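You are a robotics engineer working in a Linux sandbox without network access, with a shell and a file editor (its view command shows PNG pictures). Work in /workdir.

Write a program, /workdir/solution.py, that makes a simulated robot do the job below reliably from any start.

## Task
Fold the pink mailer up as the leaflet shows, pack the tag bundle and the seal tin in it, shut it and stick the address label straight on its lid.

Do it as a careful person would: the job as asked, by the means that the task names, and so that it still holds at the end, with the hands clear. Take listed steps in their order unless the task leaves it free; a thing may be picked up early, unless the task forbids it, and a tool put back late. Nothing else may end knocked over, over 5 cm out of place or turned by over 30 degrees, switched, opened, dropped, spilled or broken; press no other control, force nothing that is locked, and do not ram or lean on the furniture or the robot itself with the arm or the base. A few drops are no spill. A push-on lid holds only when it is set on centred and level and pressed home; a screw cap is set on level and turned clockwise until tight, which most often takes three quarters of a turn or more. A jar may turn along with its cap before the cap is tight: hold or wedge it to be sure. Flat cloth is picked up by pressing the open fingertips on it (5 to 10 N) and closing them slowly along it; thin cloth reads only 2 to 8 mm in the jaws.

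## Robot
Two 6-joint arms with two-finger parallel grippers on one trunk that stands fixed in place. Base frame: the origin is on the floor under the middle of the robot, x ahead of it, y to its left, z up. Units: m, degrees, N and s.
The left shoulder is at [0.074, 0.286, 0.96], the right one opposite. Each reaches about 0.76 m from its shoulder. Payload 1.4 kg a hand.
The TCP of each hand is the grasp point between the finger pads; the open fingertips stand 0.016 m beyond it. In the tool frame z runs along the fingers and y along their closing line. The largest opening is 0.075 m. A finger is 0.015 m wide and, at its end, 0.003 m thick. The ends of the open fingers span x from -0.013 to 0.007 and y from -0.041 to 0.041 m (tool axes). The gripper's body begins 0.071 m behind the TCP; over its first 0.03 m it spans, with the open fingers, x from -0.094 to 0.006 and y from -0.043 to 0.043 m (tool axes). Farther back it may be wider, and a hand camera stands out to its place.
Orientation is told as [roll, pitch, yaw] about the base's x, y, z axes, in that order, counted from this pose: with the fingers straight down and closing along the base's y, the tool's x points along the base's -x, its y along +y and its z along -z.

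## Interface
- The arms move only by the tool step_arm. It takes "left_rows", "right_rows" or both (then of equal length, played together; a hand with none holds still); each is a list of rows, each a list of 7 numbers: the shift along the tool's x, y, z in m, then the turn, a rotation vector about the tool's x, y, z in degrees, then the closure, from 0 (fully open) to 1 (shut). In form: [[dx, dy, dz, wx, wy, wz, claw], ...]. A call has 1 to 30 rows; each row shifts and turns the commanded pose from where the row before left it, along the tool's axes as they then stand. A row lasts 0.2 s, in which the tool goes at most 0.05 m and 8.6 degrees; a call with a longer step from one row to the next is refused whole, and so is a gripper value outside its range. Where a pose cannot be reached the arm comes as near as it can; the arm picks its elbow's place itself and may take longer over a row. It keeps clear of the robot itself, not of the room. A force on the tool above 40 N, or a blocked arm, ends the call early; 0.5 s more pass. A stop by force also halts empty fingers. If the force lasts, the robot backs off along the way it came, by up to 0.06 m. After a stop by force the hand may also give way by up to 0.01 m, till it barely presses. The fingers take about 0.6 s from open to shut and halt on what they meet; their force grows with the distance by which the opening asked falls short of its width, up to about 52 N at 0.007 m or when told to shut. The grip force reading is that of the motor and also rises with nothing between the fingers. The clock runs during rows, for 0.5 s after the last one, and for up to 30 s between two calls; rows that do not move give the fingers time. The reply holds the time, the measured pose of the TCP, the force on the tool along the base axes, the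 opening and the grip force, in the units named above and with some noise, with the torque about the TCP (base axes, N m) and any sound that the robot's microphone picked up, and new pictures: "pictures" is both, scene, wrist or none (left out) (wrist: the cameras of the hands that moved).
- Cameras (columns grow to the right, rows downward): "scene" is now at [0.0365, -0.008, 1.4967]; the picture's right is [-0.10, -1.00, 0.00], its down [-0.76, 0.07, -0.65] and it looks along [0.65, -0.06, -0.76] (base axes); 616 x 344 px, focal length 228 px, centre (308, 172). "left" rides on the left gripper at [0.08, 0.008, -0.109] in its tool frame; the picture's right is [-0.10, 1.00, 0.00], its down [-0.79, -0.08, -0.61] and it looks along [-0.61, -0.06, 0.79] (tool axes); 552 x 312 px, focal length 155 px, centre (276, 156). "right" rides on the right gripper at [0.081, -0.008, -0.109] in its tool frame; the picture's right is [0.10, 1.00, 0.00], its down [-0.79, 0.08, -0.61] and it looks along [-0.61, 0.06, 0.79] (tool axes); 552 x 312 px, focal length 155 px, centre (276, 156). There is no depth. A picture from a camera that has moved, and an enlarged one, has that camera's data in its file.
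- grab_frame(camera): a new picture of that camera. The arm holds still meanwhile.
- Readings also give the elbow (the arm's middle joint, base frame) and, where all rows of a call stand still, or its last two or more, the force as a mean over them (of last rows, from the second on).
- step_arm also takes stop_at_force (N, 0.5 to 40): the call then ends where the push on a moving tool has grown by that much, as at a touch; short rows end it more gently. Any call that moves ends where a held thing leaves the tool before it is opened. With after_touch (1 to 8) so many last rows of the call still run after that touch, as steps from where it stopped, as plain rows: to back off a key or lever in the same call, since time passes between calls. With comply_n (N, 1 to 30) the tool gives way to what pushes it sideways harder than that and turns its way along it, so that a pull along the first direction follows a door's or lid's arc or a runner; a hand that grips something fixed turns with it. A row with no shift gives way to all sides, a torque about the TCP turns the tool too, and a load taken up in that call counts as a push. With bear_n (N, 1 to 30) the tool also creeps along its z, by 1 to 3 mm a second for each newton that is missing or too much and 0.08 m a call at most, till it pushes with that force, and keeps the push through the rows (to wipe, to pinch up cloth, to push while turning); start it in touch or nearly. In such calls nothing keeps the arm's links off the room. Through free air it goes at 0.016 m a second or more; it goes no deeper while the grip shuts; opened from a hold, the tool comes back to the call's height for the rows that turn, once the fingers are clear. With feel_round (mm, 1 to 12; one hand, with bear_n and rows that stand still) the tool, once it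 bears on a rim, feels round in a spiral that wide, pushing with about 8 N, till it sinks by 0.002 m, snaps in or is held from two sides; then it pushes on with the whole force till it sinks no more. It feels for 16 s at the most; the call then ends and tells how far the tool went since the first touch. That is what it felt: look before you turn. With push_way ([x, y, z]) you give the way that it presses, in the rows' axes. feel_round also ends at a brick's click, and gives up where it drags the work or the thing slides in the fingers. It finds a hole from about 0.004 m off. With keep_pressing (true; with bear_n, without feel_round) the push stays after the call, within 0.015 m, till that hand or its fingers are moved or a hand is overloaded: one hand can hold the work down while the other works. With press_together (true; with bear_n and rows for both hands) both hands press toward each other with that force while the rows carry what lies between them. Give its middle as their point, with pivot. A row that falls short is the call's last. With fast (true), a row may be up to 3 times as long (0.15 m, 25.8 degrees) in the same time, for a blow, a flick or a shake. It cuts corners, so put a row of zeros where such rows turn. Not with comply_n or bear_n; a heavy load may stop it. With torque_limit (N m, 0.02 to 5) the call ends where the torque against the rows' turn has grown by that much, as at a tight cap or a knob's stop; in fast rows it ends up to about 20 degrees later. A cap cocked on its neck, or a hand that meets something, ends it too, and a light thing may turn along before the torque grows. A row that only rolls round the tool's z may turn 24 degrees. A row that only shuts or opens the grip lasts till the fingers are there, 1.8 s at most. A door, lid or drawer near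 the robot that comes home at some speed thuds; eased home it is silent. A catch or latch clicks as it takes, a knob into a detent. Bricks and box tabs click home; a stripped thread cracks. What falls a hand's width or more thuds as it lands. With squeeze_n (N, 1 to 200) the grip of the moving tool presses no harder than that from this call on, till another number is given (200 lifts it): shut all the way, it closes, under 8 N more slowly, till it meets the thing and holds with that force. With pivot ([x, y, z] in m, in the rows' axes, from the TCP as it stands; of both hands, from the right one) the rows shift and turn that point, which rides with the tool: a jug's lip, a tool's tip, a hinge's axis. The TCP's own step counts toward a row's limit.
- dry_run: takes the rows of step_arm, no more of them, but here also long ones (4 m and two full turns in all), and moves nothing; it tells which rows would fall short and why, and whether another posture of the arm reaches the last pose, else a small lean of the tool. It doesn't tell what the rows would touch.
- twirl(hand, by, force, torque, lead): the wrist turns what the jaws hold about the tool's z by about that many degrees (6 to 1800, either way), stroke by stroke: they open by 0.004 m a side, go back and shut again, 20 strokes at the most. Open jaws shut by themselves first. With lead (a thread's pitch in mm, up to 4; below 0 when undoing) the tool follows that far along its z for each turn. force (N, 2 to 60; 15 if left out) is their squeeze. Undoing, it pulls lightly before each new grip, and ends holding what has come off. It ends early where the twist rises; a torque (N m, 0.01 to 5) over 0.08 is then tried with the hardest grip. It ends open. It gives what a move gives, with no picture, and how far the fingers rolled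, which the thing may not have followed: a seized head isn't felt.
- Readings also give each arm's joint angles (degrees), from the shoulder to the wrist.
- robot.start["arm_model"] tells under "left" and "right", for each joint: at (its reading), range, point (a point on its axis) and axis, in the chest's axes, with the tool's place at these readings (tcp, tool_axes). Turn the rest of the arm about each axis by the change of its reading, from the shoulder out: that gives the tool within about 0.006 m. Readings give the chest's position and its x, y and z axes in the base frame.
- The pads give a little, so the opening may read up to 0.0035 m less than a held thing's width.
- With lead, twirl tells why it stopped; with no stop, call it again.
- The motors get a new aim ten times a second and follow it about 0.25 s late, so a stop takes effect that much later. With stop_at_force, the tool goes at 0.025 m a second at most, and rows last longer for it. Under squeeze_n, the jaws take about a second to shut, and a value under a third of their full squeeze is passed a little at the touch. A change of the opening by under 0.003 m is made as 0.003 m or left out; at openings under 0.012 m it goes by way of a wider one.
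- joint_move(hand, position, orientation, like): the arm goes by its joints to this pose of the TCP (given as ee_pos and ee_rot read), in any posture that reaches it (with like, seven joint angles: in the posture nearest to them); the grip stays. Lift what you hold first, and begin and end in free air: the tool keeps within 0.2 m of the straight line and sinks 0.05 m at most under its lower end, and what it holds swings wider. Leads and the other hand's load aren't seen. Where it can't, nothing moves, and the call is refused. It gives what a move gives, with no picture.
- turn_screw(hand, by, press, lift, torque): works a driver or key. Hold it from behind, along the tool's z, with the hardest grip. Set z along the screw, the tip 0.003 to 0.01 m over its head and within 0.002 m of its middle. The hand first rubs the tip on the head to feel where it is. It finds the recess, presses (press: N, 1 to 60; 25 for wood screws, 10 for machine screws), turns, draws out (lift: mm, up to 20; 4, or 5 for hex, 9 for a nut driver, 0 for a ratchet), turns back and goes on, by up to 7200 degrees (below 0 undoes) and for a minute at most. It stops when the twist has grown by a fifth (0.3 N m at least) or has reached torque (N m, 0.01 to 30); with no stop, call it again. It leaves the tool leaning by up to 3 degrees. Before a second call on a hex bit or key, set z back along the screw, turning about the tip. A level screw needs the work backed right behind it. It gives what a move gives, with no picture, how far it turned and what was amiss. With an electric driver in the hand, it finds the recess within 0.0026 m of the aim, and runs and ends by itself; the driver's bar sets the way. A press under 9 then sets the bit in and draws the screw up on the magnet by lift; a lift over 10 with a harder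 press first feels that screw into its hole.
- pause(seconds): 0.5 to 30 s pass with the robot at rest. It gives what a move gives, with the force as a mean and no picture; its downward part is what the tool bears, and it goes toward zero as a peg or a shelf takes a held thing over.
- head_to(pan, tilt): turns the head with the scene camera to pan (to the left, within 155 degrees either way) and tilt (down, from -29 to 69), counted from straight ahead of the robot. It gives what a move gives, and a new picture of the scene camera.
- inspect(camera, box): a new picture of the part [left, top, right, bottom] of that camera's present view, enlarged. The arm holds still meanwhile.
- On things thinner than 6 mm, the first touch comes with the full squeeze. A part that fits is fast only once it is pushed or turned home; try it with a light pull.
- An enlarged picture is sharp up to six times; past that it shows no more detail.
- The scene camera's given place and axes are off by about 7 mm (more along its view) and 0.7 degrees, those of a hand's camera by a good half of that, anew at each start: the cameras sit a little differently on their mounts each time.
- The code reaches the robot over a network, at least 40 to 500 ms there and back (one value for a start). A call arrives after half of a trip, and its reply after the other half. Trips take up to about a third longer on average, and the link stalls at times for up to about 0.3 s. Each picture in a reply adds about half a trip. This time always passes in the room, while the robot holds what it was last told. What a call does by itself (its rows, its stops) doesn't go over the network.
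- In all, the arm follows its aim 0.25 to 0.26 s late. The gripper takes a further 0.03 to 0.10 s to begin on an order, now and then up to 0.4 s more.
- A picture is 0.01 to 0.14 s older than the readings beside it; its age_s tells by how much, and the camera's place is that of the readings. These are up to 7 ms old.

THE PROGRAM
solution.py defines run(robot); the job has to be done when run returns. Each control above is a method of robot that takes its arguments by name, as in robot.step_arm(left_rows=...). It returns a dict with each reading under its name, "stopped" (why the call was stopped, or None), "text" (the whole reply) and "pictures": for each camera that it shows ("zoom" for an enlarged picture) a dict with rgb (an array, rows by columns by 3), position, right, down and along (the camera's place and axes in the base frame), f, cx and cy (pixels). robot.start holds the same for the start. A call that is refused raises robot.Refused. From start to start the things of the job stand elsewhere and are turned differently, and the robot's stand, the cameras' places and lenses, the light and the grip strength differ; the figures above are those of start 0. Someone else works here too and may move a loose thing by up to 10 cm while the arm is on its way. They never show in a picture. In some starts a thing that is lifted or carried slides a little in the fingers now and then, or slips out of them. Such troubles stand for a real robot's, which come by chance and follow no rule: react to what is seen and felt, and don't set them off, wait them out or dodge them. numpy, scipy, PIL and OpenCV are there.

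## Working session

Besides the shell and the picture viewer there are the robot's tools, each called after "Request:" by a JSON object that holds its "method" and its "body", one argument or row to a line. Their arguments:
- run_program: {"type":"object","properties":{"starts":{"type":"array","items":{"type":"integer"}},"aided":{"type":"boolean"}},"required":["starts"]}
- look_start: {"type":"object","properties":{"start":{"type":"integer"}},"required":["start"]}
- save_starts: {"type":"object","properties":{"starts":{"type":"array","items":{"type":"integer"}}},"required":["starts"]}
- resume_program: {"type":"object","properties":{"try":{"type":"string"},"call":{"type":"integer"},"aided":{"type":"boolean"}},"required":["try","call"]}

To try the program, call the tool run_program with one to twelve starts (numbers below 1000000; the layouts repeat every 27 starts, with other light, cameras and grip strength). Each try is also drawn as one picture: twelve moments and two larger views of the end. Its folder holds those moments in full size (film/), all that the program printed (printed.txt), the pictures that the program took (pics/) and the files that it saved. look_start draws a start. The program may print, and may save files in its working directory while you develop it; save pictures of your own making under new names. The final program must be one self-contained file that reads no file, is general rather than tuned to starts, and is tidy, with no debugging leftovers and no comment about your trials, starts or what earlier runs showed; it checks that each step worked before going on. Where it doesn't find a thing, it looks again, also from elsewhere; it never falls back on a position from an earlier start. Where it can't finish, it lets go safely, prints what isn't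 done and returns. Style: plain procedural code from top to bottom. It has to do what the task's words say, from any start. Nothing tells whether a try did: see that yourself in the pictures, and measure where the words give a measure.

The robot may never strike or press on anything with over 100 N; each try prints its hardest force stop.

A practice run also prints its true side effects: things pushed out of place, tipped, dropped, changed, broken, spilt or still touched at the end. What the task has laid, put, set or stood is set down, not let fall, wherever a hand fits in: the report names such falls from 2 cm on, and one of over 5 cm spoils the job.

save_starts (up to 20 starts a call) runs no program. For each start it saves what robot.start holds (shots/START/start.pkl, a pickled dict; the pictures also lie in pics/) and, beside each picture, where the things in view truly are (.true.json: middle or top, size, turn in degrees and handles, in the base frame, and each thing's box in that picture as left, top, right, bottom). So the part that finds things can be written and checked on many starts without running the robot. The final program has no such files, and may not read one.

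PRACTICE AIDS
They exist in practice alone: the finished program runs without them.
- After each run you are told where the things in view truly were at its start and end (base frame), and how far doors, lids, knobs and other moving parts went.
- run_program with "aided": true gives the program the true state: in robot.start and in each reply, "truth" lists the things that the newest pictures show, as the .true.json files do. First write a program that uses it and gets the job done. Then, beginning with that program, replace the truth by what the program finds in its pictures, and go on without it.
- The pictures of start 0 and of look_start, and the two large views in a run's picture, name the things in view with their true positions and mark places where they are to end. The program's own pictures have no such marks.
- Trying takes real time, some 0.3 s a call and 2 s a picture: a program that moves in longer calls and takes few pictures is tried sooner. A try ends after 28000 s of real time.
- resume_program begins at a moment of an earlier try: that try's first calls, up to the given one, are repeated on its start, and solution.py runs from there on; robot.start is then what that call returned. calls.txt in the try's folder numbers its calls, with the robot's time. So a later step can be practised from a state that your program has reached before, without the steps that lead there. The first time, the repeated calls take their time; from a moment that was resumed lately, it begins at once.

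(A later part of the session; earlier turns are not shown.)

```bash
cd /workdir; cat src/h_acts.py; cat src/e_plan.py
```

```text
#= Looking, and trying until it is done
def look(*moved,others=(),tilt=0.01):
    """Fit the mailer to a new picture. The creases named may have any angle."""
    guess=S['box']; others=[*others,*S.pop('maybe',())]; cam=snapshot(*middle_of(guess,S['head'])); box,quality=estimate([guess,*others],cam,moved,tilt)
    log_if(quality['share']<0.65,'poor look %.2f'%quality['share'],true_text(box))
    if quality['share']<0.65 and all(map(is_parked,HANDS)):
        near=box if quality['share']>0.5 else find_mailer(guess,snapshot()); cam=snapshot(*middle_of(near,S['head'])); flat=level(near)
        others=[level(box)]+([] if S['locked'] else [tipped(flat,angle,back=angle) for angle in (15,30,45,60)])
        box,quality=max([(box,quality),estimate([near,*others],cam,moved,3)],key=lambda option:likeness(option[0],cam))
    S['box']=box if tilt>1 or tilt_of(box)>8 else level(box)
    log_look(cam,[guess,*others],moved,tilt,quality)
def is_parked(hand): return np.linalg.norm(S[hand]['goal'][0]-parked(hand)[0])<0.001
def put_back(hand):
    """Set what the hand carries down where it was taken."""
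    stance=S[hand]['load']; S[hand]['load']=None; tip,R=S[hand]['goal']
    go(hand,(np.maximum(tip,(stance[0]+0.08)*Z-[1,1,0]),R,1)); travel(hand,lifted_by(stance,0.08,1),0.05); go(hand,lifted_by(stance,0.001,1),step=0.01,hold=1); go(hand,stance,hold=3)
def let_go():
    """Take both hands off whatever they touch, and park them."""
    for hand in sorted(HANDS,key=lambda hand:S[hand]['grip'] is not None):
        if is_parked(hand): continue
        take_stock(hand)
        for _ in range(3):
            try:
                if S[hand]['load']: put_back(hand)
                if S[hand]['grip'] or opening(hand)>0.003: go(hand,(None,None,closure(opening(hand)+0.018)),hold=3,squeeze_n=200)
                S[hand]['grip']=None; tip,R=S[hand]['goal']; ways=[tip+0.05*unit(lift*Z-R[:,2]) for lift in (0,0.7,2)]
                go(hand,(cheapest([(trouble(hand,end,R,1,around(hand)),end) for end in ways])[1],R,None),squeeze_n=200); park(hand); break
            except RuntimeError as snag: print('While letting go, %s.'%snag)
def insist(what,done,action,*arguments,moved=(),tries=4):
    """Act, step back and look, until it is done."""
    for _ in range(tries):
        if done(): return
        log('==',what)
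        try: action(*arguments); park()
        except RuntimeError as snag: print('While trying to %s, %s.'%(what,snag)); log('SNAG',snag); let_go()
        look(*moved)
    if not done(): raise RuntimeError('could not '+what)
def bent(name,least): return lambda:S['box'][name]>least
#= Holding the mailer
def fingertips(claw):
    half=CORNERS/[1,2,1]; apart=Y*(0.0015+0.0375*(1-claw))
    return np.r_[half+apart,half-apart]
def best_stance(hand,tips,axes,claw,things,extra=0):
    fine=reachable(hand,tips,axes)>2; tips,axes,extra=tips[fine],axes[fine],np.broadcast_to(extra,fine.shape)[fine]
    if not fine.any(): return np.inf,None
    cost=trouble(hand,tips,axes,claw,thinned(things),0.022)+shortfall(reachable(hand,tips-0.04*axes[:,:,2],axes),6)+extra+1+axes[:,2,2]; k=cost.argmin()
    return cost[k],(tips[k],axes[k],claw)
def plan_press(hand,points,things,tilts=(0,18,32,45)):
    """The shut fingertips set on one of these points."""
    axes=leanings(tilts,8); lowest=(CORNERS@axes[:,2].T).min(0)[:,None]*Z
    return cheapest([best_stance(hand,point-lowest,axes,1,things,rank/5) for rank,point in enumerate(points)])
def plan_hold(hand,spots,things):
    """The fingertips set on the flat card; wide apart if there is room, so that it cannot turn."""
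    box=S['box']; axes=np.array([turn(Z,a)@turn(Y,lean)@DOWN for a in range(0,360,15) for lean in range(-45,46,15)])
    lowest=(fingertips(0.3)@axes[:,2].T).min(0)[:,None]*Z; span=np.abs(axes[:,:,1]@box['R'])*26; points=[spot(box,'base',x,y,0.75) for x,y in spots]
    cost,shut=plan_press(hand,points,things)
    return cheapest([(cost+6,shut)]+[best_stance(hand,points[k]-lowest,axes,0.3,things,k/5+99*((abs(y)+span[:,1]>48)|(abs(x)+span[:,0]>198))) for k,(x,y) in enumerate(spots)])
def hover(hand,stance,height=0.008):
    above=(stance[0]+height*Z,*stance[1:3]); travel(hand,drawn_back(above,0.035)); go(hand,above); settle(hand,2)
def hold(hand,stance,force=15,height=0.008):
    hover(hand,stance,height); go(hand,[(*stance,-Z*force*k/3) for k in range(4)],step=0.008)
    log_lag(hand,'hold')
def plan_prop(hand,xs,angle,things):
    """Open jaws with one fingertip on the base and the other against the back wall."""
    box=dict(S['box'],back=angle); normal=frames(box)['back'][0][:,2]; line=STANCES[:,:,1]@box['R']; line*=np.sign(line[:,2:]); options=[]
    fine=(line[:,2]>0.34)&(line[:,2]<0.6)&(line[:,1]>0.6); axes,line=STANCES[fine],line[fine]@box['R'].T; backward=box['R'][:,1]
    for rank,x in enumerate(xs):
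        tips=spot(box,'base',x,0,0.75)-(fingertips(0)@axes[:,2].T).min(0)[:,None]*Z
        tips+=((spot(box,'back',0,56,0.75)-tips)@normal-(normal@axes@fingertips(0).T).min(1))[:,None]*backward/(backward@normal)
        beyond=np.abs((tips+0.039*line-box['p'])@box['R'][:,0])>0.072
        room=np.minimum(gap(hand,tips,axes,0,card(box,branch('lid'))),gap(hand,tips-line*0.0375*0.45,axes,0.45,card(S['box'],branch('back')))+0.004)
        options.append(best_stance(hand,tips,axes,0,things,rank/5+99*beyond+shortfall(room,0.012)))
    return cheapest(options)
def narrowed(stance,claw):
    """A stance of open jaws, closed so that the lower finger stays where it is."""
    tip,R=stance[:2]
    return tip-R[:,1]*np.sign(R[2,1])*0.0375*claw,R,claw
def gripping(box,grip,claw=1):
    """The stance of a grip, which is a panel's name and the jaws' place and axes on that panel."""
    R,p=frames(box)[grip[0]]
    return p+R@grip[1],R@grip[2],claw
def grip_at(box,name,stance):
    R,p=frames(box)[name]
    return name,(stance[0]-p)@R,R.T@stance[1]
def wall_grip(x,lean,roll): return 'front',np.array([x/1000,-0.088,0]),turn(X,90)@turn(Y,lean)@turn(Z,roll)@DOWN
def entry_of(box,grip,**angles):
    """Open jaws before and astride a panel, set as if its crease had this angle."""
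    stance=gripping(box,grip)[0],gripping(dict(box,**angles),grip)[1],0.45
    return [drawn_back(stance,0.05),stance]
def wall_entry(grip): return entry_of(S['box'],grip,front=max(S['box']['front'],70))
def plan_grip(hand,xs,states,things,leans=(15,25,35,45)):
    """A grip on the front wall that can follow the mailer through these states."""
    near=np.r_[raised(card(S['box'],all_but('front'))),S['room']]; things=thinned(things); options=[]
    for rank,x in enumerate(xs):
        for lean,roll in [(lean,roll) for lean in leans for roll in (0,180)]:
            grip=wall_grip(x,-SIDE[hand]*lean,roll); cost=3*worst(hand,wall_entry(grip),near,0.018)+worst(hand,[gripping(state,grip) for state in states],things,0.022)
            options.append((cost+rank/5+abs(lean)/60,grip))
    return cheapest(options)
def plan_side_grip(hand,states,things):
    """A grip on this hand's locked side wall that can follow the mailer through these states."""
    near=np.r_[raised(card(S['box'],all_but(*side_parts(hand)))),S['room']]; things=thinned(things); options=[]
    for y,lean,roll in [(y,lean,roll) for y in (0,-15) for lean in (10,20,30,40) for roll in (90,-90)]:
        grip='base',np.array([-83.4*SIDE[hand],y,32])/1000,turn(X,lean)@turn(Z,roll)@DOWN
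        options.append((3*worst(hand,wall_entry(grip),near,0.018)+worst(hand,[gripping(state,grip) for state in states],things,0.022)+lean/60-y/30,grip))
    return cheapest(options)
def take(hand,grip,entry):
    travel(hand,entry[0]); go(hand,entry[1]); settle(hand)
    S[hand]['grip']=grip; go(hand,(None,None,1),hold=2); log('grip',hand,grip[0],grip[1],'opening',opening(hand))
    if opening(hand)<S.get('card',0)*0.4-0.0001: raise RuntimeError('the jaws missed the '+grip[0])
def grip_wall(hand,grip): take(hand,grip,wall_entry(grip))
def carry(hand,states,force=0,hold=1):
    """Take the gripped mailer through these states, bearing down with force."""
    go(hand,[(*gripping(state,S[hand]['grip']),-force*Z) for state in states],step=0.012,swing=4,hold=hold); S['box']=dict(states[-1])
def release(hand):
    go(hand,(None,None,1)); go(hand,(None,None,0.3),hold=2); S[hand]['grip']=None; back_off(hand,0.055)
#= Bending a crease with a fingertip
def springs_back_to(angle): return max(0,0.6*(angle-12))
def crease_moment(name,rest,angle):
    """About the moment in N m that bends a crease from rest to this angle."""
    return np.ptp(PANELS[name]['outline']@PANELS[name]['axis'])*np.clip((angle-rest)/(12+rest/1.5),0,1)
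def standoff(point,axes,normal,balls):
    """How far from a panel the fingertip is when it touches, and how much sooner the wedge does."""
    faces=WEDGE[:,:3]@np.swapaxes(axes,-1,-2); rate=(faces@normal+1e-9)[...,None]; crossing=(WEDGE[:,3:]-faces@(balls[:,:3]-point).T)/rate
    leave=np.where(rate>0,crossing,np.inf).min(-2); hit=leave>np.where(rate<0,crossing,-np.inf).max(-2); own=(normal@axes@CORNERS.T).max(-1)
    return own+CARD/2,np.maximum(0,np.where(hit,leave,0).max(-1)-own)
def off_panel(tip,normal): return np.maximum(tip-0.012*normal,[-1,-1,DESK+0.008])
def smoothest(hand,stations):
    """One stance from each station, so that the sum of costs and joint travel is least."""
    angles=[joints(hand,tips,axes)*[1,1,1,1,1,0.7] for tips,axes,*_ in stations]; total=stations[0][2]; links_back=[]
    for before,after,station in zip(angles,angles[1:],stations[1:]):
        step=total+cdist(after,before,'sqeuclidean')/30**2; links_back.append(step.argmin(1)); total=step.min(1)+station[2]
    picks=[total.argmin()]
    for link in links_back[::-1]: picks.insert(0,link[picks[0]])
    return total.min(),picks
def plan_push(hand,spots,states,moments,leave_at,side=1,things=NOTHING):
    """A fingertip's way that pushes one of the spots through these states of the mailer."""
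    still=[n for n in NAMES if np.allclose(card(states[0],[n]),card(states[-1],[n]))]; moving=[card(state,all_but(*still)) for state in states]
    things=thinned(np.r_[raised(card(states[0],still)),S['room'],things]); options=[]
    for rank,(name,x,y) in enumerate(spots):
        stations=[]
        for k,(state,own) in enumerate(zip(states,moving)):
            point,normal=spot(state,name,x,y),side*frames(state)[name][0][:,2]; axes=STANCES[reachable(hand,point,STANCES)>1]
            if not len(axes): break
            near,sooner=standoff(point,axes,normal,own); tips=point-normal*(near+sooner)[:,None]
            cost=trouble(hand,tips,axes,1,things)+shortfall(gap(hand,tips,axes,1,own,False),0.02)+(sooner/0.007)**2+shortfall(tips[:,2]-DESK,0.006)+1-axes[:,:,2]@unit([0.3,-0.4*SIDE[hand],-1])
            if k in (0,leave_at): cost+=trouble(hand,off_panel(tips,normal)-0.045*axes[:,:,2],axes,1,np.r_[things,own],0.012)
            stations.append((tips,axes,cost,normal,point))
        else:
            cost,picks=smoothest(hand,stations); options.append((cost/len(states)+rank/8,[(s[0][i],s[1][i],*s[3:]) for s,i in zip(stations,picks)]))
    cost,line=cheapest(options)
    if line is None: raise RuntimeError('the %s hand cannot reach the %s'%(hand,spots[0][0]))
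    lever=np.median([np.linalg.norm(b[3]-a[3])/np.linalg.norm(b[2]-a[2]) for a,b in zip(line,line[1:])]); way=[(tip,R,1,normal*moment/lever) for (tip,R,normal,_),moment in zip(line,moments)]
    def away(tip,R,normal,_): return [drawn_back((off_panel(tip,normal),R,1),far) for far in (0,0.045)]
    easing=[(*way[k][:3],way[k][3]*max(0,k-leave_at-1)/(len(way)-leave_at)/2) for k in range(len(way)-2,leave_at-1,-1)]
    return cost,dict(enter=away(*line[0])[::-1],way=way,leave=easing+away(*line[leave_at]),swept=raised(np.concatenate(moving)))
def bending(box,name,angle):
    """The mailer while one crease is pushed to an angle; the lid gives way under a wing."""
    give=np.interp(angle,[60,100,150],[15,4,-8])*ramp(angle-box[name],0,20) if 'wing' in name else 0
    return dict(box,lid=box['lid']+give,**{name:angle}) if give else dict(box,**{name:angle})
def plan_fold(hand,box,name,spots,top,things=NOTHING):
    angles=np.linspace(box[name],top,max(3,int((top-box[name])/18)+2)); leave_at=max(0,np.sum(angles<springs_back_to(top)-5)-1)
    return plan_push(hand,spots,[bending(box,name,a) for a in angles],[crease_moment(name,box[name],a) for a in angles],leave_at,1,things)
def taken_by(hand,plan): return np.r_[sweep(hand,plan['way']+plan['leave']),plan['swept'],S['room']]
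def enter(hand,plan):
    travel(hand,plan['enter'][0]); go(hand,plan['enter'][1]); settle(hand)
def lean_in(hand,most=4):
    """Push harder, by at most so many newtons, while the fingertip stays behind its aim."""
    push=S[hand]['push']; give=np.radians(np.sum((unit(push)@jacobian(hand,S[hand]['q']))**2/STIFFNESS)); more=0
    for _ in range(3):
        behind=lag(hand)@unit(push)
        if behind<0.002 or more>=most: break
        more=min(most,more+behind/give); go(hand,(None,None,None,push+more*unit(push)),hold=1)
def bend(hand,plan):
    go(hand,plan['way'],step=0.012,hold=1); lean_in(hand); wait(5); log_lag(hand,'bend'); log_peek(); go(hand,plan['leave'],step=0.015)
def follow(hand,way,most):
    """Go through the stances two at a time, pushing toward where the fingertip should be."""
    more=np.zeros(3)
    for k in range(0,len(way),2):
        go(hand,[(*stance[:3],stance[3]+more) for stance in way[k:k+2]],step=0.01); J=jacobian(hand,S[hand]['q'])
        more=more+0.7*np.linalg.solve(np.radians(J/STIFFNESS@J.T)+0.002*np.eye(3),lag(hand)); more*=min(1,most/np.linalg.norm(more))
#= Keeping clear
# The hand in tool axes from the fingertip: a wedge of fingers, a block, and balls behind it.
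FINGER=np.array([(x,3+0.3*d,-d) for d in (0,15,35,60,85) for x in (6,0.5-0.49*d,-5-0.98*d)])/1000
BODY=np.array([(x,y,-d) for x in (6,-27,-60,-94) for y in (-43,0,43) for d in (87,117)])/1000
BALLS=np.array([(-44,0,-130),(-44,0,-160),(85,0,-133),(50,0,-150),(15,0,-155),(-44,0,-182)])/1000
RADII=np.array([33,36,25,16,18]+[40]*8)/1000
WEDGE=np.array([(1,0,0,6),(-1,0,0.98,5),(0,1,0.3,3),(0,-1,0.3,3),(0,0,1,0),(0,0,-1,87)])/[1,1,1,1000]
CORNERS=np.array([(x,y,0) for x in (-5,6) for y in (-3,3)])/1000
NOTHING=np.zeros((0,4))
def carried(points,tip,R): return tip[...,None,:]+points@np.swapaxes(R,-1,-2)
def arm_balls(hand,tip,R):
    q=np.radians(joints(hand,tip,R)); upper,_,pitch=np.moveaxis(np.cumsum(q[...,1:4],-1),-1,0)[...,None]
    out=np.stack([np.cos(q[...,0]),np.sin(q[...,0]),0*q[...,0]],-1); near=carried(BALLS,tip,R); centre=near[...,-1,:]
    elbow=shoulder(hand)+out*(0.02+0.264*np.sin(upper))+Z*0.264*np.cos(upper); wrist=centre-0.074*(out*np.cos(pitch)-Z*np.sin(pitch))
    motor=centre+0.045*(out*np.sin(pitch)+Z*np.cos(pitch))
    return thick(np.concatenate([near,motor[...,None,:],np.linspace(wrist,elbow,6,axis=-2)],-2),RADII)
def shape(hand,tip,R,claw):
    finger=FINGER+[0,0.0375*(1-claw),0]
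    return np.concatenate([thick(carried(np.r_[finger,finger*[1,-1,1],BODY],tip,R)),arm_balls(hand,tip,R)],-2)
def gap(hand,tip,R,claw,things,fingers=True):
    """The distance from the hand and forearm, in one or many poses, to the nearest thing."""
    x,y,z=np.moveaxis((things[:,:3]-tip[...,None,:])@R*1000,-1,0); y=np.abs(y); beside=y-37.5*(1-claw)
    near=np.max([x-6,-94-x,y-43,z+87,-117-z],0)
    if fingers: near=np.minimum(near,np.max([x-6,(0.98*z-5-x)/1.4,-beside,(beside-3+0.3*z)/1.04,z,-z-87],0))
    balls=arm_balls(hand,tip,R); apart=cdist(balls[...,:3].reshape(-1,3),things[:,:3]).reshape(*balls.shape[:-1],-1)
    return (np.minimum(near/1000,(apart-RADII[:,None]).min(-2))-things[:,3]).min(-1,initial=1)
def headroom(hand,tip,R,claw):
    """The distance to the robot's own mounting plate, and of all but the fingertips to the desk."""
    balls=shape(hand,tip,R,claw); x,_,z,radius=np.moveaxis(balls,-1,0); at_tip=np.linalg.norm(balls[...,:3]-tip[...,None,:],axis=-1)<0.065
    ahead,above=x-0.164,np.abs(z-0.825)-0.05; plate=np.hypot(np.maximum(ahead,0),np.maximum(above,0))+np.minimum(np.maximum(ahead,above),0)-radius
    return np.minimum((z-radius+at_tip).min(-1)-DESK+0.012*(tip[...,2]<DESK),plate.min(-1))
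def thinned(things): return things[np.unique(np.round(things/0.012),axis=0,return_index=True)[1]]
def sweep(hand,stances):
    """The room that an arm takes up in these stances; the robot keeps widest of the wrist."""
    balls=np.concatenate([shape(hand,*s[:3]) for s in stances]); balls[:,3]+=np.where(balls[:,3]==RADII[-1],0.024,0.01)
    return balls
def around(hand):
    """The other hand and the things on the desk."""
    other=OTHER[hand]
    return np.r_[sweep(other,[(*S[other]['goal'],S[other]['claw'])]),S['room']]
def shortfall(value,wish): return np.maximum(0,1-value/wish)**2*10
def trouble(hand,tip,R,claw,things,wish=0.02):
    """What a stance costs: nothing if it is well within reach and clear of all."""
    return shortfall(reachable(hand,tip,R),12)+3*shortfall(headroom(hand,tip,R,claw),0.02)+shortfall(gap(hand,tip,R,claw,things),wish)
def worst(hand,stances,things,wish=0.02):
    tips,axes,claws=map(np.array,zip(*[s[:3] for s in stances]))
    return max(trouble(hand,tips[claws==c],axes[claws==c],c,things,wish).max() for c in set(claws))
def cheapest(options): return min(options,key=lambda option:option[0],default=(np.inf,None))
def affordable(option,what,limit=25):
    log(what,'cost %.1f'%option[0])
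    if option[0]>limit: raise RuntimeError('found no room to '+what)
    return option[1]
def leanings(tilts,rolls):
    """Tool axes that lean from straight down by these angles, to all sides and rolled all round."""
    sides=[(tilt,side) for tilt in tilts for side in np.linspace(0,360,max(1,round(tilt*0.45)),endpoint=False)]
    return np.array([rotation(tilt*turn(Z,side)[:,0])@turn(Z,roll)@DOWN for tilt,side in sides for roll in np.arange(rolls)*360/rolls])
STANCES=leanings((0,13,26,39,52,65,75),18)
def route(hand,tip,R,claw,margin):
    """Stances that lead by the joints, clear of the mailer and all else, to this one."""
    things=np.r_[card(S['box']),around(hand)]; first,last=joints(hand,*S[hand]['goal']),joints(hand,tip,R); chance=np.random.default_rng(0)
    def room(q):
        pose=tip_pose(hand,q)
        return min(gap(hand,*pose,claw,things),headroom(hand,*pose,claw),pose[0][2]-DESK)
    def free(a,b,least):
        steps=np.linspace(a,b,int(np.abs((b-a)*[1,1,1,0.5,0.4,0.25]).max()/2.5)+3)[1:-1]
        return all(room(q)>least for q in chance.permutation(steps))
    least=min(margin,room(first),room(last))
    if free(first,last,least-0.004): return [(tip,R,claw)]
    for k in range(500):
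        scatter=0.6+k/200; shares=([0.5],[0.1,0.9])[k%2]
        stops=[np.clip(first+share*(last-first)+scatter*chance.normal([0,-8,-8,10,0,0],[12,10,12,15,12,10]),LOW+3,HIGH-3) for share in shares]; way=[first,*stops,last]
        if all(room(q)>least and reachable(hand,*tip_pose(hand,q))>2 for q in stops) and all(free(a,b,least-0.004-k*2e-5) for a,b in zip(way,way[1:])):
            return [(*tip_pose(hand,q),claw) for q in stops]+[(tip,R,claw)]
    raise RuntimeError('found no free way for the %s hand'%hand)
def go(hand,way,**options): move({hand:way},**options)
def travel(hand,stance,margin=0.025): go(hand,route(hand,*stance[:3],margin),by_joints=True)
def drawn_back(stance,distance): return stance[0]-distance*stance[1][:,2],*stance[1:3]
def lifted_by(stance,height,claw=None): return stance[0]+height*Z,stance[1],claw or stance[2]
def back_off(hand,distance=0.045):
    stance=(*S[hand]['goal'],None); go(hand,[stance,drawn_back(stance,distance)])
def parked(hand): return np.array([0.27,0.48*SIDE[hand],1.0]),turn(Z,25*SIDE[hand])@turn(Y,-10)@DOWN,1
def park(*hands):
    for hand in hands or HANDS:
        if np.linalg.norm(S[hand]['goal'][0]-parked(hand)[0])>0.001: travel(hand,parked(hand))
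```

```bash
cd /workdir; cat src/i_fold.py
```

```text
#= Getting ready
def survey():
    """Find the feeder, the desk's edge and the free room."""
    cam=S['head']=snapshot(); rough=locate('label',cam,(0.55,-0.2,FEEDER_TOP),0.3)
    S['label']=locate('label',snapshot(rough['p'],0.13),rough['p'],0.02); S['edge']=front_edge(cam); map_desk(cam)
    log_survey(cam)
    if S['label']['score']<0.9: raise RuntimeError('cannot see the label')
def measure():
    """Learn the flaws of the arms and cameras from views of the flat blank."""
    for _ in range(3):
        rest_head(S['box']); before=S['box']; views=[]
        for hand in HANDS:
            for stance in sorted(viewpoints(hand,spot(before,'base',0,40),10),key=lambda stance:joints(hand,*stance[:2])[5]): travel(hand,stance,0.05); views.append(hand_view(hand))
            park(hand)
        look()
        if np.linalg.norm(S['box']['p']-before['p'])>0.004: continue
        flaws,S['box'],count=flaws_from(views,before); log_flaws(views,before,flaws,count)
        if count>=6 and rest_head(S['box']): break
    else: raise RuntimeError('could not measure the arms against the mailer')
    for hand in HANDS: S[hand]['flaws']=flaws[hand]
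    survey(); look()
def get_ready():
    """Clear the view, find the mailer, and measure on it where both arms see it well."""
    S['box']=dict(lying_at(0.45,0.1,-90),**dict.fromkeys(CREASES,0)); S['head flaw']=(np.zeros(6),Z); park()
    S['reply']=S['robot'].head_to(pan=0,tilt=58); S['head']=snapshot(); S['box']=find_mailer(S['box'],S['head']); survey(); measure()
    if np.linalg.norm(spot(S['box'],'base',0,40)-shoulder('right'))>0.7:
        goal=edge_station(); insist('slide the blank nearer',lambda:off_goal(goal)[0]<4,nudge,goal,tries=10); measure()
#= Sliding the mailer on the desk
def planar(points): return points[...,0]+1j*points[...,1]
def footprint():
    """The rim of the flat or the folded mailer, its outward directions, and points all over it."""
    if S['locked']: return planar(BORDER[OWNER==0]),planar(OUTWARD[OWNER==0]),planar(POINTS['base'])
    return planar(BORDER),planar(OUTWARD),planar(np.concatenate(list(POINTS.values())))
def shoves():
    """Pushes on the mailer's rim, each with the pole that it turns the mailer about, and how far."""
    point,outward,solid=footprint()
    free=np.abs((point+0.016*outward)[:,None]-solid).min(1)>0.0148; centre=solid.mean(); radius=np.abs(solid-centre).mean()
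    if S['locked']: free&=np.abs(point[:,None]-planar(PANELS['base']['outline'])).min(1)>0.014
    choices=np.broadcast_arrays(point[free][1::3,None,None],outward[free][1::3,None,None],np.radians([-16,0,16])[:,None],np.array([0.007,0.014,0.026,0.045,0.07,0.1]))
    point,outward,slant,length=(a.ravel() for a in choices); force=-outward*np.exp(1j*slant)
    spin=(np.conj(point-centre)*force).imag/radius**2+1e-6; pole=centre+1j*force/spin
    return point,outward,pole,np.sign(spin)*length/np.abs(point-pole)
def misplacement(place,facing,goal,rim):
    """How far the mailer is from a goal (place, facing, slack), 1 being near, and how tight it lies."""
    rim=place[...,None]+facing[...,None]*rim; tight=np.maximum(0,0.025-space(rim)).max(-1); off=(place-goal[0])/goal[1]; slack=goal[2]
    if S['locked']: tight=tight+np.maximum(0,S['edge'][1]+0.005-(rim/planar(S['edge'][0])).real).max(-1)
    return np.sqrt((off.real/slack[0])**2+(off.imag/slack[1])**2+(np.angle(facing/goal[1])/slack[2])**2)+tight*200,tight
def edge_station():
    """Where the blank's front wall juts over the desk's edge and its sides lie free."""
    inward=planar(S['edge'][0]); places=inward*(S['edge'][1]+0.068+1j*np.arange(0.11,0.26,0.01))
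    tight=np.maximum(0,0.035-space(places[:,None]-1j*inward*planar(BORDER))).max(1)
    return places[np.argmin(tight*5+np.abs(places.imag-0.13))],-1j*inward,(0.025,0.008,0.07)
def off_goal(goal): return misplacement(planar(S['box']['p']),planar(S['box']['R'][:,0]),goal,footprint()[0])
def nudge(goal):
    """Push the mailer once by its rim, looking two pushes ahead."""
    box=S['box']; place,facing=planar(box['p']),planar(box['R'][:,0]); now,tight=off_goal(goal); height,wide,down=(0.044,0.008,0*Z) if S['locked'] else (0,0,-Z)
    point,outward,pole,angle=shoves(); rim=np.unique(point)[::2]; spin=np.exp(1j*angle); shift=pole*(1-spin)
    places,facings=place+facing*shift,facing*spin; after,tighter=misplacement(places,facings,goal,rim)
    first=np.argsort(after+1000*np.maximum(0,tighter-max(tight,0.01)))[:200]; onward=places[first,None]+facings[first,None]*shift,facings[first,None]*spin
    second=np.argsort(misplacement(*onward,goal,rim[:1])[0],1)[:,:40]; later=misplacement(*(np.take_along_axis(a,second,1) for a in onward),goal,rim)[0].min(1)
    axes=leanings((0,22,42),6); lowest=(CORNERS@axes[:,2].T).min(0)[:,None]*Z; room=thinned(S['room']); options=[]
    for i,cost in sorted(zip(first,np.minimum(after[first],0.75*later+0.25*after[first]+0.3)),key=lambda pair:pair[1]):
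        if cost>cheapest(options)[0]: break
        line=place+facing*np.r_[point[i]+(0.014+2*wide)*outward[i],pole[i]+(point[i]+(0.004+wide/2)*outward[i]-pole[i])*np.exp(1j*angle[i]*np.linspace(0,1,5))]
        tips=np.c_[line.real,line.imag,np.full(6,DESK+height)]
        if space(line).min()<0.012 or inside_edge(tips).min()<0.012: continue
        for hand in HANDS:
            costs=np.max([trouble(hand,tip-lowest,axes,1,room) for tip in (tips[0],tips[0]+0.04*Z,tips[-1])],0)/2+1-axes[:,2,2]**2; k=costs.argmin()
            if costs[k]<4: options.append((cost+costs[k],(hand,i,tips-lowest[k],axes[k])))
    hand,i,tips,R=affordable(cheapest(options),'push the mailer',np.inf if options else 0)
    log('nudge',hand,'now %.1f'%now,np.round(point[i]*1000),'to',np.round(places[i]*1000),np.degrees(np.angle(facings[i])).round())
    travel(hand,(tips[0]+0.04*Z,R,1)); go(hand,(tips[0]+0.006*Z,R,1)); settle(hand)
    way=[(b,R,1,1.5*unit(b-a)+2*down) for a,b in zip(tips,tips[1:])]; go(hand,[(tips[0],R,1,down),(tips[0],R,1,2*down)],step=0.012); follow(hand,way[:1]+way+way[-1:]*4,4)
    log_lag(hand,'nudge')
    end=tips[-1]-(0.006+wide)*unit(tips[-1]-tips[-2]); box.update(lying_at(places[i].real,places[i].imag,np.degrees(np.angle(facings[i]))))
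    go(hand,[(end,R,1,down),(end+0.04*Z,R,1)])
#= Raising the back and the front wall
def over_edge(flat,tilt): return tipped(flat,-tilt,-inside_edge(flat['p']))
def see_tilted(flat):
    """Where the blank that is tilted over the desk's edge would lie if it were level, and its tilt."""
    cam=snapshot(*middle_of(flat,S['head'])); rough=max(range(0,36,2),key=lambda tilt:likeness(over_edge(flat,tilt),cam))
    def make(x): return over_edge(slid(flat,*x[:3]),x[3]),cam
    fits=[fit(make,[0,0,0,rough+more],[0.01,0.01,4,8],(16,12,8,5,3))[0] for more in (-4,0,4)]; x=max(fits,key=lambda x:likeness(*make(x)))
    log('tilted',x*[1e3,1e3,1,1]); log_picture(cam,'seesaw',make(x)[0])
    return slid(flat,*x[:3]),x[3]
def seesaw(flat,stance):
    """Press the jutting front wall down, on an arc round the desk's edge, until the lid has risen."""
    lever=-inside_edge(stance[0]); angle=16; hover('right',stance,0.006); go('right',stance,step=0.003)
    for _ in range(4):
        inward,down=direction(angle)*[-lever,lever]+[lever,0]
        go('right',(stance[0]+(inward+0.15*down)*S['edge'][0]-down*Z,stance[1],1,-1.5*Z),step=0.003,hold=2); flat,tilt=see_tilted(flat)
        log_lag('right','seesaw')
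        if tilt>=17: return flat,tilt
        angle+=min(8,21-tilt)
    raise RuntimeError('the blank did not tilt over the edge')
def wing_grip(slant): return 'left wing',np.array([-0.098,0.182,0]),turn(Z,slant)@turn(Y,-90)@turn(Z,90)@DOWN
def wing_states(flat,tilt,goal,bend,top):
    """The blank held by its wing: drawn from the edge to its goal, and with its back wall raised."""
    flat=dict(flat,**{'left wing':bend}); goal=dict(flat,p=goal['p'],R=goal['R']); path=[on_the_way(flat,goal,share) for share in (0,0.3,0.6,1)]
    drawn=[tipped(state,-angle,-min(0.113,inside_edge(state['p']))) for state,angle in zip(path,np.linspace(tilt,13,4))]
    return drawn,[dict(goal,back=angle) for angle in np.linspace(20,top,4)]
def on_the_way(a,b,share): return dict(b,**dict(zip('pR',between((a['p'],a['R']),(b['p'],b['R']),share))))
def plan_wing(flat,tilt):
    room=thinned(S['room']); options=[]
    for goal in (home(),station(0.39,0.13,-90)):
        for slant,bend,top in [(slant,bend,top) for slant in (0,8,16,26) for bend in (20,26,33) for top in (75,65,55)]:
            grip=wing_grip(slant); drawn,arc=wing_states(flat,tilt,goal,bend,top); entry=entry_of(over_edge(flat,tilt),grip,**{'left wing':bend})
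            cost=worst('left',entry+[gripping(state,grip) for state in drawn+arc],room)+bend/15+(75-top)/8
            options.append((cost,(grip,entry,drawn,arc)))
    return cheapest(options)
def lift_lid():
    """Tilt the blank over the desk's edge, pinch a wing, draw it back and lift the lid by that."""
    goal=edge_station(); insist("slide the blank to the desk's edge",lambda:off_goal(goal)[0]<1.3,nudge,goal,tries=14)
    flat=S['box']; entry=affordable(plan_wing(flat,20),'pinch the wing')[1]
    things=np.r_[sweep('left',entry),raised(card(over_edge(flat,21))),S['room']]; points=[spot(flat,'base',x,y,0.75) for y in (-103,-96,-90) for x in (20,50,-30)]
    pressing=affordable(plan_press('right',[p for p in points if inside_edge(p)<-0.016] or points,things,(0,18,32,40,48,55)),'tilt the blank',40)
    flat,tilt=seesaw(flat,pressing); grip,entry,drawn,arc=affordable(plan_wing(flat,tilt),'pinch the wing'); S['box']=over_edge(flat,tilt)
    take('left',grip,entry); log_peek(); go('right',(pressing[0]+0.008*Z,pressing[1],1),step=0.004); back_off('right'); park('right')
    carry('left',drawn+arc[:1]); look(others=[flat],tilt=3); seen=level(S['box'])
    if S['box']['back']-tilt_of(S['box'])<8: raise RuntimeError('the wing slipped out')
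    S['card']=opening('left')
    arc=[dict(state,p=seen['p'],R=seen['R']) for state in arc]; grip=S['left']['grip']=grip_at(arc[0],'left wing',S['left']['goal'])
    things=np.concatenate([sweep('left',[gripping(state,grip) for state in arc]),S['room']]+[raised(card(state)) for state in arc])
    hold('right',affordable(plan_hold('right',[(50,-15),(70,-25),(110,-15)],things),'hold the blank'),height=0.015)
    carry('left',arc[1:],hold=20); log_peek(); carry('left',[dict(arc[0],back=springs_back_to(arc[-1]['back'])+4)]); release('left'); back_off('right')
def bend_back(top):
    """Hold the blank down and push its back wall over to this angle."""
    box=S['box']; box['left wing']=0; spots=[('back',-70,102),('lid',-60,135),('lid',-70,165)]
    plan=plan_fold('left',box,'back',spots,top)[1]; holding=affordable(plan_hold('right',[(60,-25),(110,-15),(130,0),(150,0),(170,0)],np.r_[taken_by('left',plan),raised(card(box))]),'hold the mailer')
    plan=affordable(plan_fold('left',box,'back',spots,top,sweep('right',[holding])),'bend the back wall over')
    hold('right',holding); enter('left',plan); bend('left',plan); box['back']=min(83,springs_back_to(top)); back_off('right')
def station(x,y,yaw,ideal_reach=0.12):
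    """The mailer at a place near (x, y) that leaves it on the desk and clear of other things."""
    states=[dict(S['box'],**lying_at(max(x+dx,S['edge'][1]+0.07),y+dy,yaw)) for dx in (0,-0.015,-0.03) for dy in np.arange(-0.02,ideal_reach,0.01)]
    def cost(state):
        balls=card(state); low=balls[balls[:,2]<BOARD_TOP+0.005]
        return max(0,0.03-space(planar(low)).min(),0.02-(cdist(balls[:,:3],S['room'][:,:3])-S['room'][:,3]).min())*5+np.hypot(*(state['p'][:2]-[x,y]))
    return min(states,key=cost)
def home(): return station(0.39,0.13,-80)
def lies_near(goal,reach,swing): return np.linalg.norm(S['box']['p']-goal['p'])<reach and abs(wrapped(heading(S['box']['R'])-heading(goal['R'])))<swing
def shift_to(goal):
    """Take the open mailer by its front wall as far toward the goal as one grip allows."""
    rest=S['box']['front']; box=dict(S['box'],front=max(rest,80)); goal=dict(box,p=goal['p'],R=goal['R']); options=[]
    for share in (1,0.6,0.35):
        states=[on_the_way(box,goal,part) for part in np.linspace(0,share,5)]
        for hand in HANDS:
            cost,grip=plan_grip(hand,[-25,25],states,S['room'],(-15,0,15,35)); options.append((cost+(1-share)*8,(hand,grip,states)))
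    hand,grip,states=affordable(cheapest(options),'move the mailer',40); grip_wall(hand,grip)
    carry(hand,[dict(state,p=state['p']+0.004*Z) for state in states]+states[-1:]); release(hand); S['box']['front']=rest
def bring_to(goal,reach=0.04,swing=11):
    if S['box']['front']>30: insist('move the mailer into place',lambda:lies_near(goal,reach,swing),shift_to,goal)
def at_home(action,*arguments):
    bring_to(station(0.395,0.14,-86)); action(*arguments)
def tip_onto_lid():
    flat=S['box']; top=flat['back']-8; states=[flat]+[tipped(flat,tilt,back=top) for tilt in np.linspace(0,top,5)[1:]]
    plan=affordable(plan_push('left',[('lid',x,y) for y in (190,160) for x in (-40,0)],states,[0,0.03,0.03,0.03,0.25],4,-1),'tip the mailer')
    enter('left',plan); go('left',plan['way']+plan['leave'],step=0.015); S['box']=states[-1]; park()
    look('back',others=[flat]+[tipped(flat,top+more,back=top+more) for more in (-8,8)],tilt=5)
def raise_front():
    """Tip the mailer onto its lid, pinch the front wall, and keep that upright while setting it down."""
    if tilt_of(S['box'])<20: tip_onto_lid()
    now=S['box']; flat=level(now); options=[]
    if tilt_of(now)<20: S['box']=flat; raise RuntimeError('the mailer did not stay tipped')
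    S['box']=flat; goal=home(); S['box']=now
    _,y,z=(spot(now,'front',0,-113.3)-flat['p'])@flat['R']*1000; tilt=np.arcsin(np.clip((z-57)/112,0,1))
    def over(box,grip,y,z,claw): return spot(box,'base',grip[0],y,z),box['R']@turn(Y,grip[1])@turn(Z,grip[2])@DOWN,claw
    path=[on_the_way(flat,goal,share) for share in (0.2,0.6,0.9,1)]
    for grip in [(x,lean,roll) for x in (45,-45) for lean in (0,15,30,45) for roll in (0,180)]:
        way=[over(flat,grip,y+13,z+25,0.3),over(flat,grip,y+13,z-28,0.3),over(flat,grip,y+13,z-28,1)]
        way+=[over(box,grip,56-112*np.cos(t),112*np.sin(t)+29,1) for box,t in zip(path,np.linspace(tilt,0,4))]+[over(goal,grip,-56,29,0.3),over(goal,grip,-62,85,0.3)]
        options.append((worst('right',way,around('right'))+grip[1]/60+(grip[0]<0)/2,(grip,way)))
    grip,way=affordable(cheapest(options),'pinch the front wall')
    travel('right',way[0]); go('right',way[1]); settle('right'); S['right']['grip']=grip; go('right',way[2],hold=2); log('opening',opening('right')); log_peek()
    go('right',way[3:7],step=0.012,hold=20); log_peek(); go('right',way[7],hold=2); S['right']['grip']=None; go('right',way[8]); S['box']=dict(goal,front=48)
#= The ears
def fold_back_ear(hand):
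    box=S['box']; s=-SIDE[hand]; name=hand+' back ear'; other=OTHER[hand]; held=dict(box,back=86); spots=[(name,s*120,75)]
    things=np.r_[taken_by(hand,plan_fold(hand,held,name,spots,135)[1]),raised(card(held,all_but('back',*branch('lid'))))]
    prop=affordable(plan_prop(other,[-s*10,-s*30,-s*50],86,things),'prop the back wall')
    plan=affordable(plan_fold(hand,held,name,spots,135,sweep(other,[prop])),'fold the '+name)
    hold(other,narrowed(prop,0.45),14); go(other,[(*narrowed(prop,claw),-14*Z) for claw in np.linspace(0.45,0,5)[1:]]); S['box']=held
    enter(hand,plan); bend(hand,plan); held[name]=80; park(hand)
    go(other,(*narrowed(prop,0.45),-5*Z)); back_off(other); held['back']=box['back']
def fold_front_ear(hand):
    box=S['box']; s=-SIDE[hand]; name=hand+' front ear'; other=OTHER[hand]; held=dict(box,front=80); spots=[(name,s*120,-85)]
    things=np.r_[taken_by(hand,plan_fold(hand,held,name,spots,128)[1]),raised(card(box,branch('back')))]
    grip=affordable(plan_grip(other,[s*20,-s*25,-s*40],[held,dict(box,front=90)],things),'hold the front wall')
    plan=affordable(plan_fold(hand,held,name,spots,128,sweep(other,[gripping(held,grip)])),'fold the '+name)
    grip_wall(other,grip); carry(other,[held],12); enter(hand,plan); bend(hand,plan); S['box'][name]=80; park(hand)
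    release(other); S['box']['front']=max(box['front'],55)
#= The side walls
def direction(angle): return np.array([np.cos(np.radians(angle)),np.sin(np.radians(angle))])
def straddle(box,s,upper,lean,width,push,y=-5):
    """Jaws across side s, given by the upper or inner fingertip's (x, z) and their width in mm."""
    middle=upper+direction(-lean)*width/2
    return spot(box,'base',s*middle[0],y,middle[1]),box['R']@turn(Y,s*lean)@turn(X,22)@turn(Z,90)@DOWN,closure(width/1000),box['R']@[s*push[0],0,push[1]]
def raising(box,s,k):
    """The k-th of seven stances that lift a side from underneath."""
    angle,out,width=((14,38,0),(26,38,0),(40,38,0),(52,36,0),(64,30,30),(77,24,45),(90,20,45))[k]; normal=direction(angle+90)
    return straddle(box,s,[85.8,0]+direction(angle)*(63+out)-normal*3,55,width,normal*1.9,np.interp(angle,[14,52],[-30,-5]))
def rolling(box,s):
    """One finger stays outside the wall while the other rolls the lining over the ears."""
    way=[]
    for angle in (115,140,165,190):
        normal=direction(angle+90); way.append(straddle(box,s,[85.8,58.7]+direction(angle)*24-normal,55,45,np.minimum(normal*6,[-2,9])))
    return way
def locking(box,s):
    """Crease the rim, take the lining down inside, and pinch and rock it until its tabs click."""
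    stations=[(53,53,20,(-2,-14)),(35,36,34,(0,-5)),(15,31,44,(0,-2)),(-4,28,48,(0,-1)),(-4,14,49,(0,0)),(-4,0,50,(0,0)),(3,7,50,(0,0)),(8,7,50,(0,0)),(8,0,50,(0,-2)),(0,0,50,(0,-2))]; way=[]
    for lean,ajar,depth,push in stations:
        upper=[80.4,59]-depth*direction(90-ajar); way.append(straddle(box,s,upper,lean,max(5,(87-upper[0])/direction(lean)[0])+8*(lean>50),push))
    return way
def lifted(box):
    """The mailer held up for a finger to get under a side: only its front, while it is limp."""
    return dict(box,p=box['p']+0.04*Z) if S['locked'] else tipped(box,22,front=68)
def side_ways(hand,start,end):
    """The mailer's states and the hand's stances, from under the side to half way up."""
    s=-SIDE[hand]; states=[on_the_way(start,end,share) for share in (0,0.1,0.4,0.7,1)]
    way=[raising(state,s,k) for k,state in enumerate(states)]; tip,R=way[0][:2]
    return states,[(tip+start['R']@[s*x,0,z],R,1) for x,z in ((0.032,0.03),(0.032,-0.012),(0,-0.012),(0,0))],way
def side_station(hand):
    """Where to lift the mailer for a finger to get under a side, and where to close that side."""
    s=-SIDE[hand]; room=thinned(S['room']); options=[]
    for y,yaw in [(y,yaw) for y in (0.15,0.17,0.2,0.23) for yaw in (-90,-82,-98)]:
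        end=dict(station(0.385,y,yaw),front=90); cost=worst(hand,[raising(end,s,k) for k in (3,5,6)]+rolling(end,s)+locking(end,s),room)+abs(yaw+90)/20+abs(y-0.15)*20
        for aside,up in [(aside,up) for aside in (0,0.04,0.08) for up in (0,0.04,0.08)[:3 if S['locked'] else 1]]:
            start=dict(end,p=end['p']+[0,-SIDE[hand]*aside,up]); _,entry,way=side_ways(hand,start,end)
            options.append((cost+worst(hand,entry+way,room)+10*(aside+up),(start,end)))
    return affordable(cheapest(options),'close the %s side'%hand)
def raise_side(hand,start,end):
    """Lift the gripped mailer, get a finger under its side and bend that up while setting it down."""
    s=-SIDE[hand]; other=OTHER[hand]; box=S['box']; states,entry,way=side_ways(hand,start,end)
    if S['locked']: carry(other,[dict(box,p=box['p']+0.02*Z),lifted(start)])
    else: carry(other,[dict(box,front=80),dict(start,front=80),tipped(start,12,front=68),lifted(start)])
    log_peek(); travel(hand,entry[0]); go(hand,entry[1:],step=0.012); carry(other,states[:1],0 if S['locked'] else 6)
    move({hand:way,other:[(*gripping(state,S[other]['grip']),-6*Z*(state['p'][2]<DESK+0.002)) for state in states]},step=0.012); carry(other,[end],14)
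    follow(hand,[raising(end,s,5),raising(end,s,6)],3); go(hand,[raising(end,s,k)[:3] for k in (5,4,3,2)]); S['box'][hand+' wall']=50; back_off(hand)
def push_upright(hand):
    box=S['box']; states=[dict(box,back=angle) for angle in np.linspace(box['back']-5,98,3)]
    plan=affordable(plan_push(hand,[('lid',-SIDE[hand]*65,y) for y in (200,150)],states,[0,0.04,0.1],0,things=around(hand)),'push the back wall upright')
    enter(hand,plan); go(hand,plan['way'],step=0.012,hold=15); log_peek(); go(hand,plan['leave']); box['back']=85
def meeting(box,hand):
    """The way from outside a half raised side to where its lining lies over the ears."""
    s=-SIDE[hand]
    if box[hand+' rim']+box[hand+' lining']>40: way=[straddle(box,s,np.array([x,26])-70*direction(-55),55,70,(push,0)) for x,push in ((135,0),(105,-1),(88,-2))]+rolling(box,s)[2:]
    else: way=[raising(box,s,k) for k in range(int(np.clip(box[hand+' wall']/13-1.7,0,4)),7)]+rolling(box,s)
    return [drawn_back(way[0],0.05),way[0][:3]],way[1:]
def lock_side(hand):
    """Roll the lining over the ears and rock it until its tabs click into the base."""
    box=S['box']; entry,way=meeting(box,hand); travel(hand,entry[0]); go(hand,entry[1]); settle(hand); follow(hand,way,3); log_peek()
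    way=locking(box,-SIDE[hand]); S['heard']=''
    go(hand,way[0],step=0.008,hold=12); log_peek(); go(hand,way[1:4],step=0.008,hold=1); log_peek(); go(hand,way[4:6],step=0.002,hold=3)
    for _ in range(2):
        go(hand,way[6:8],hold=2); go(hand,way[8],hold=3); go(hand,way[9],hold=2)
        if 'click' in S['heard']: break
    else: go(hand,(None,None,1),hold=3)
    log('heard',S['heard']); log_peek(); go(hand,(None,None,0.65),hold=3); back_off(hand,0.07); box.update(dict.fromkeys(side_parts(hand),90),front=88,back=88)
def stays_closed(hand):
    """Whether a side that no hand holds stands closed; if its tabs are out, it springs open."""
    parts=side_parts(hand); sprung=dict(S['box'],**dict(zip(parts,(50,42,60,80,80))),front=88 if S['locked'] else 52)
    look(*parts[:3],others=[sprung]); wall,rim,lining=(S['box'][n] for n in parts[:3])
    return wall>80 and wall+rim+lining>255
def close_side(hand):
    s=-SIDE[hand]; other=OTHER[hand]; wall=hand+' wall'; start,end=side_station(hand); states=side_ways(hand,start,end)[0]
    things=np.r_[sweep(hand,[raising(end,s,4)]+rolling(end,s)+locking(end,s)),S['room']]
    states=[lifted(start)]+states
    grip_wall(other,affordable(plan_side_grip(other,states,things) if S['locked'] else plan_grip(other,[-s*20,-s*30,-s*40],states,things),'hold the mailer'))
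    if S['box'][wall]<25: raise_side(hand,start,end)
    else: carry(other,[dict(S['box'],front=85),dict(end,front=85),end]); carry(other,[end],14)
    park(hand); look(wall)
    if S['box'][wall]<25: raise RuntimeError('the side slipped off the finger')
    if not S['locked']: push_upright(hand)
    lock_side(hand); park(hand); release(other); park(other)
    if 'click' in S['heard'] or stays_closed(hand):
        S['box'].update(dict.fromkeys(side_parts(hand),90),front=88,back=88); S['locked']|={'front','back',*side_parts(hand)}
def fold_up():
    step('ready',get_ready)
    step('back',insist,'lift the lid',bent('back',17),lift_lid,moved=['back'])
    step('half',insist,'raise the back wall',bent('back',42),bend_back,108,moved=['back'])
    step('front',insist,'raise the front wall',bent('front',30),raise_front,moved=['front','back'])
    step('over',insist,'stand the back wall up',bent('back',76),at_home,bend_back,152,moved=['back','lid'])
    for hand in ('right','left'): step('b'+hand,insist,'fold the %s back ear'%hand,bent(hand+' back ear',58),at_home,fold_back_ear,hand,moved=[hand+' back ear'])
    for hand in ('right','left'): step('f'+hand,insist,'fold the %s front ear'%hand,bent(hand+' front ear',58),at_home,fold_front_ear,hand,moved=['front',hand+' front ear'])
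    for hand in HANDS: step('s'+hand,insist,'close the %s side'%hand,lambda:hand+' wall' in S['locked'],close_side,hand,moved=side_parts(hand)[:3])
```

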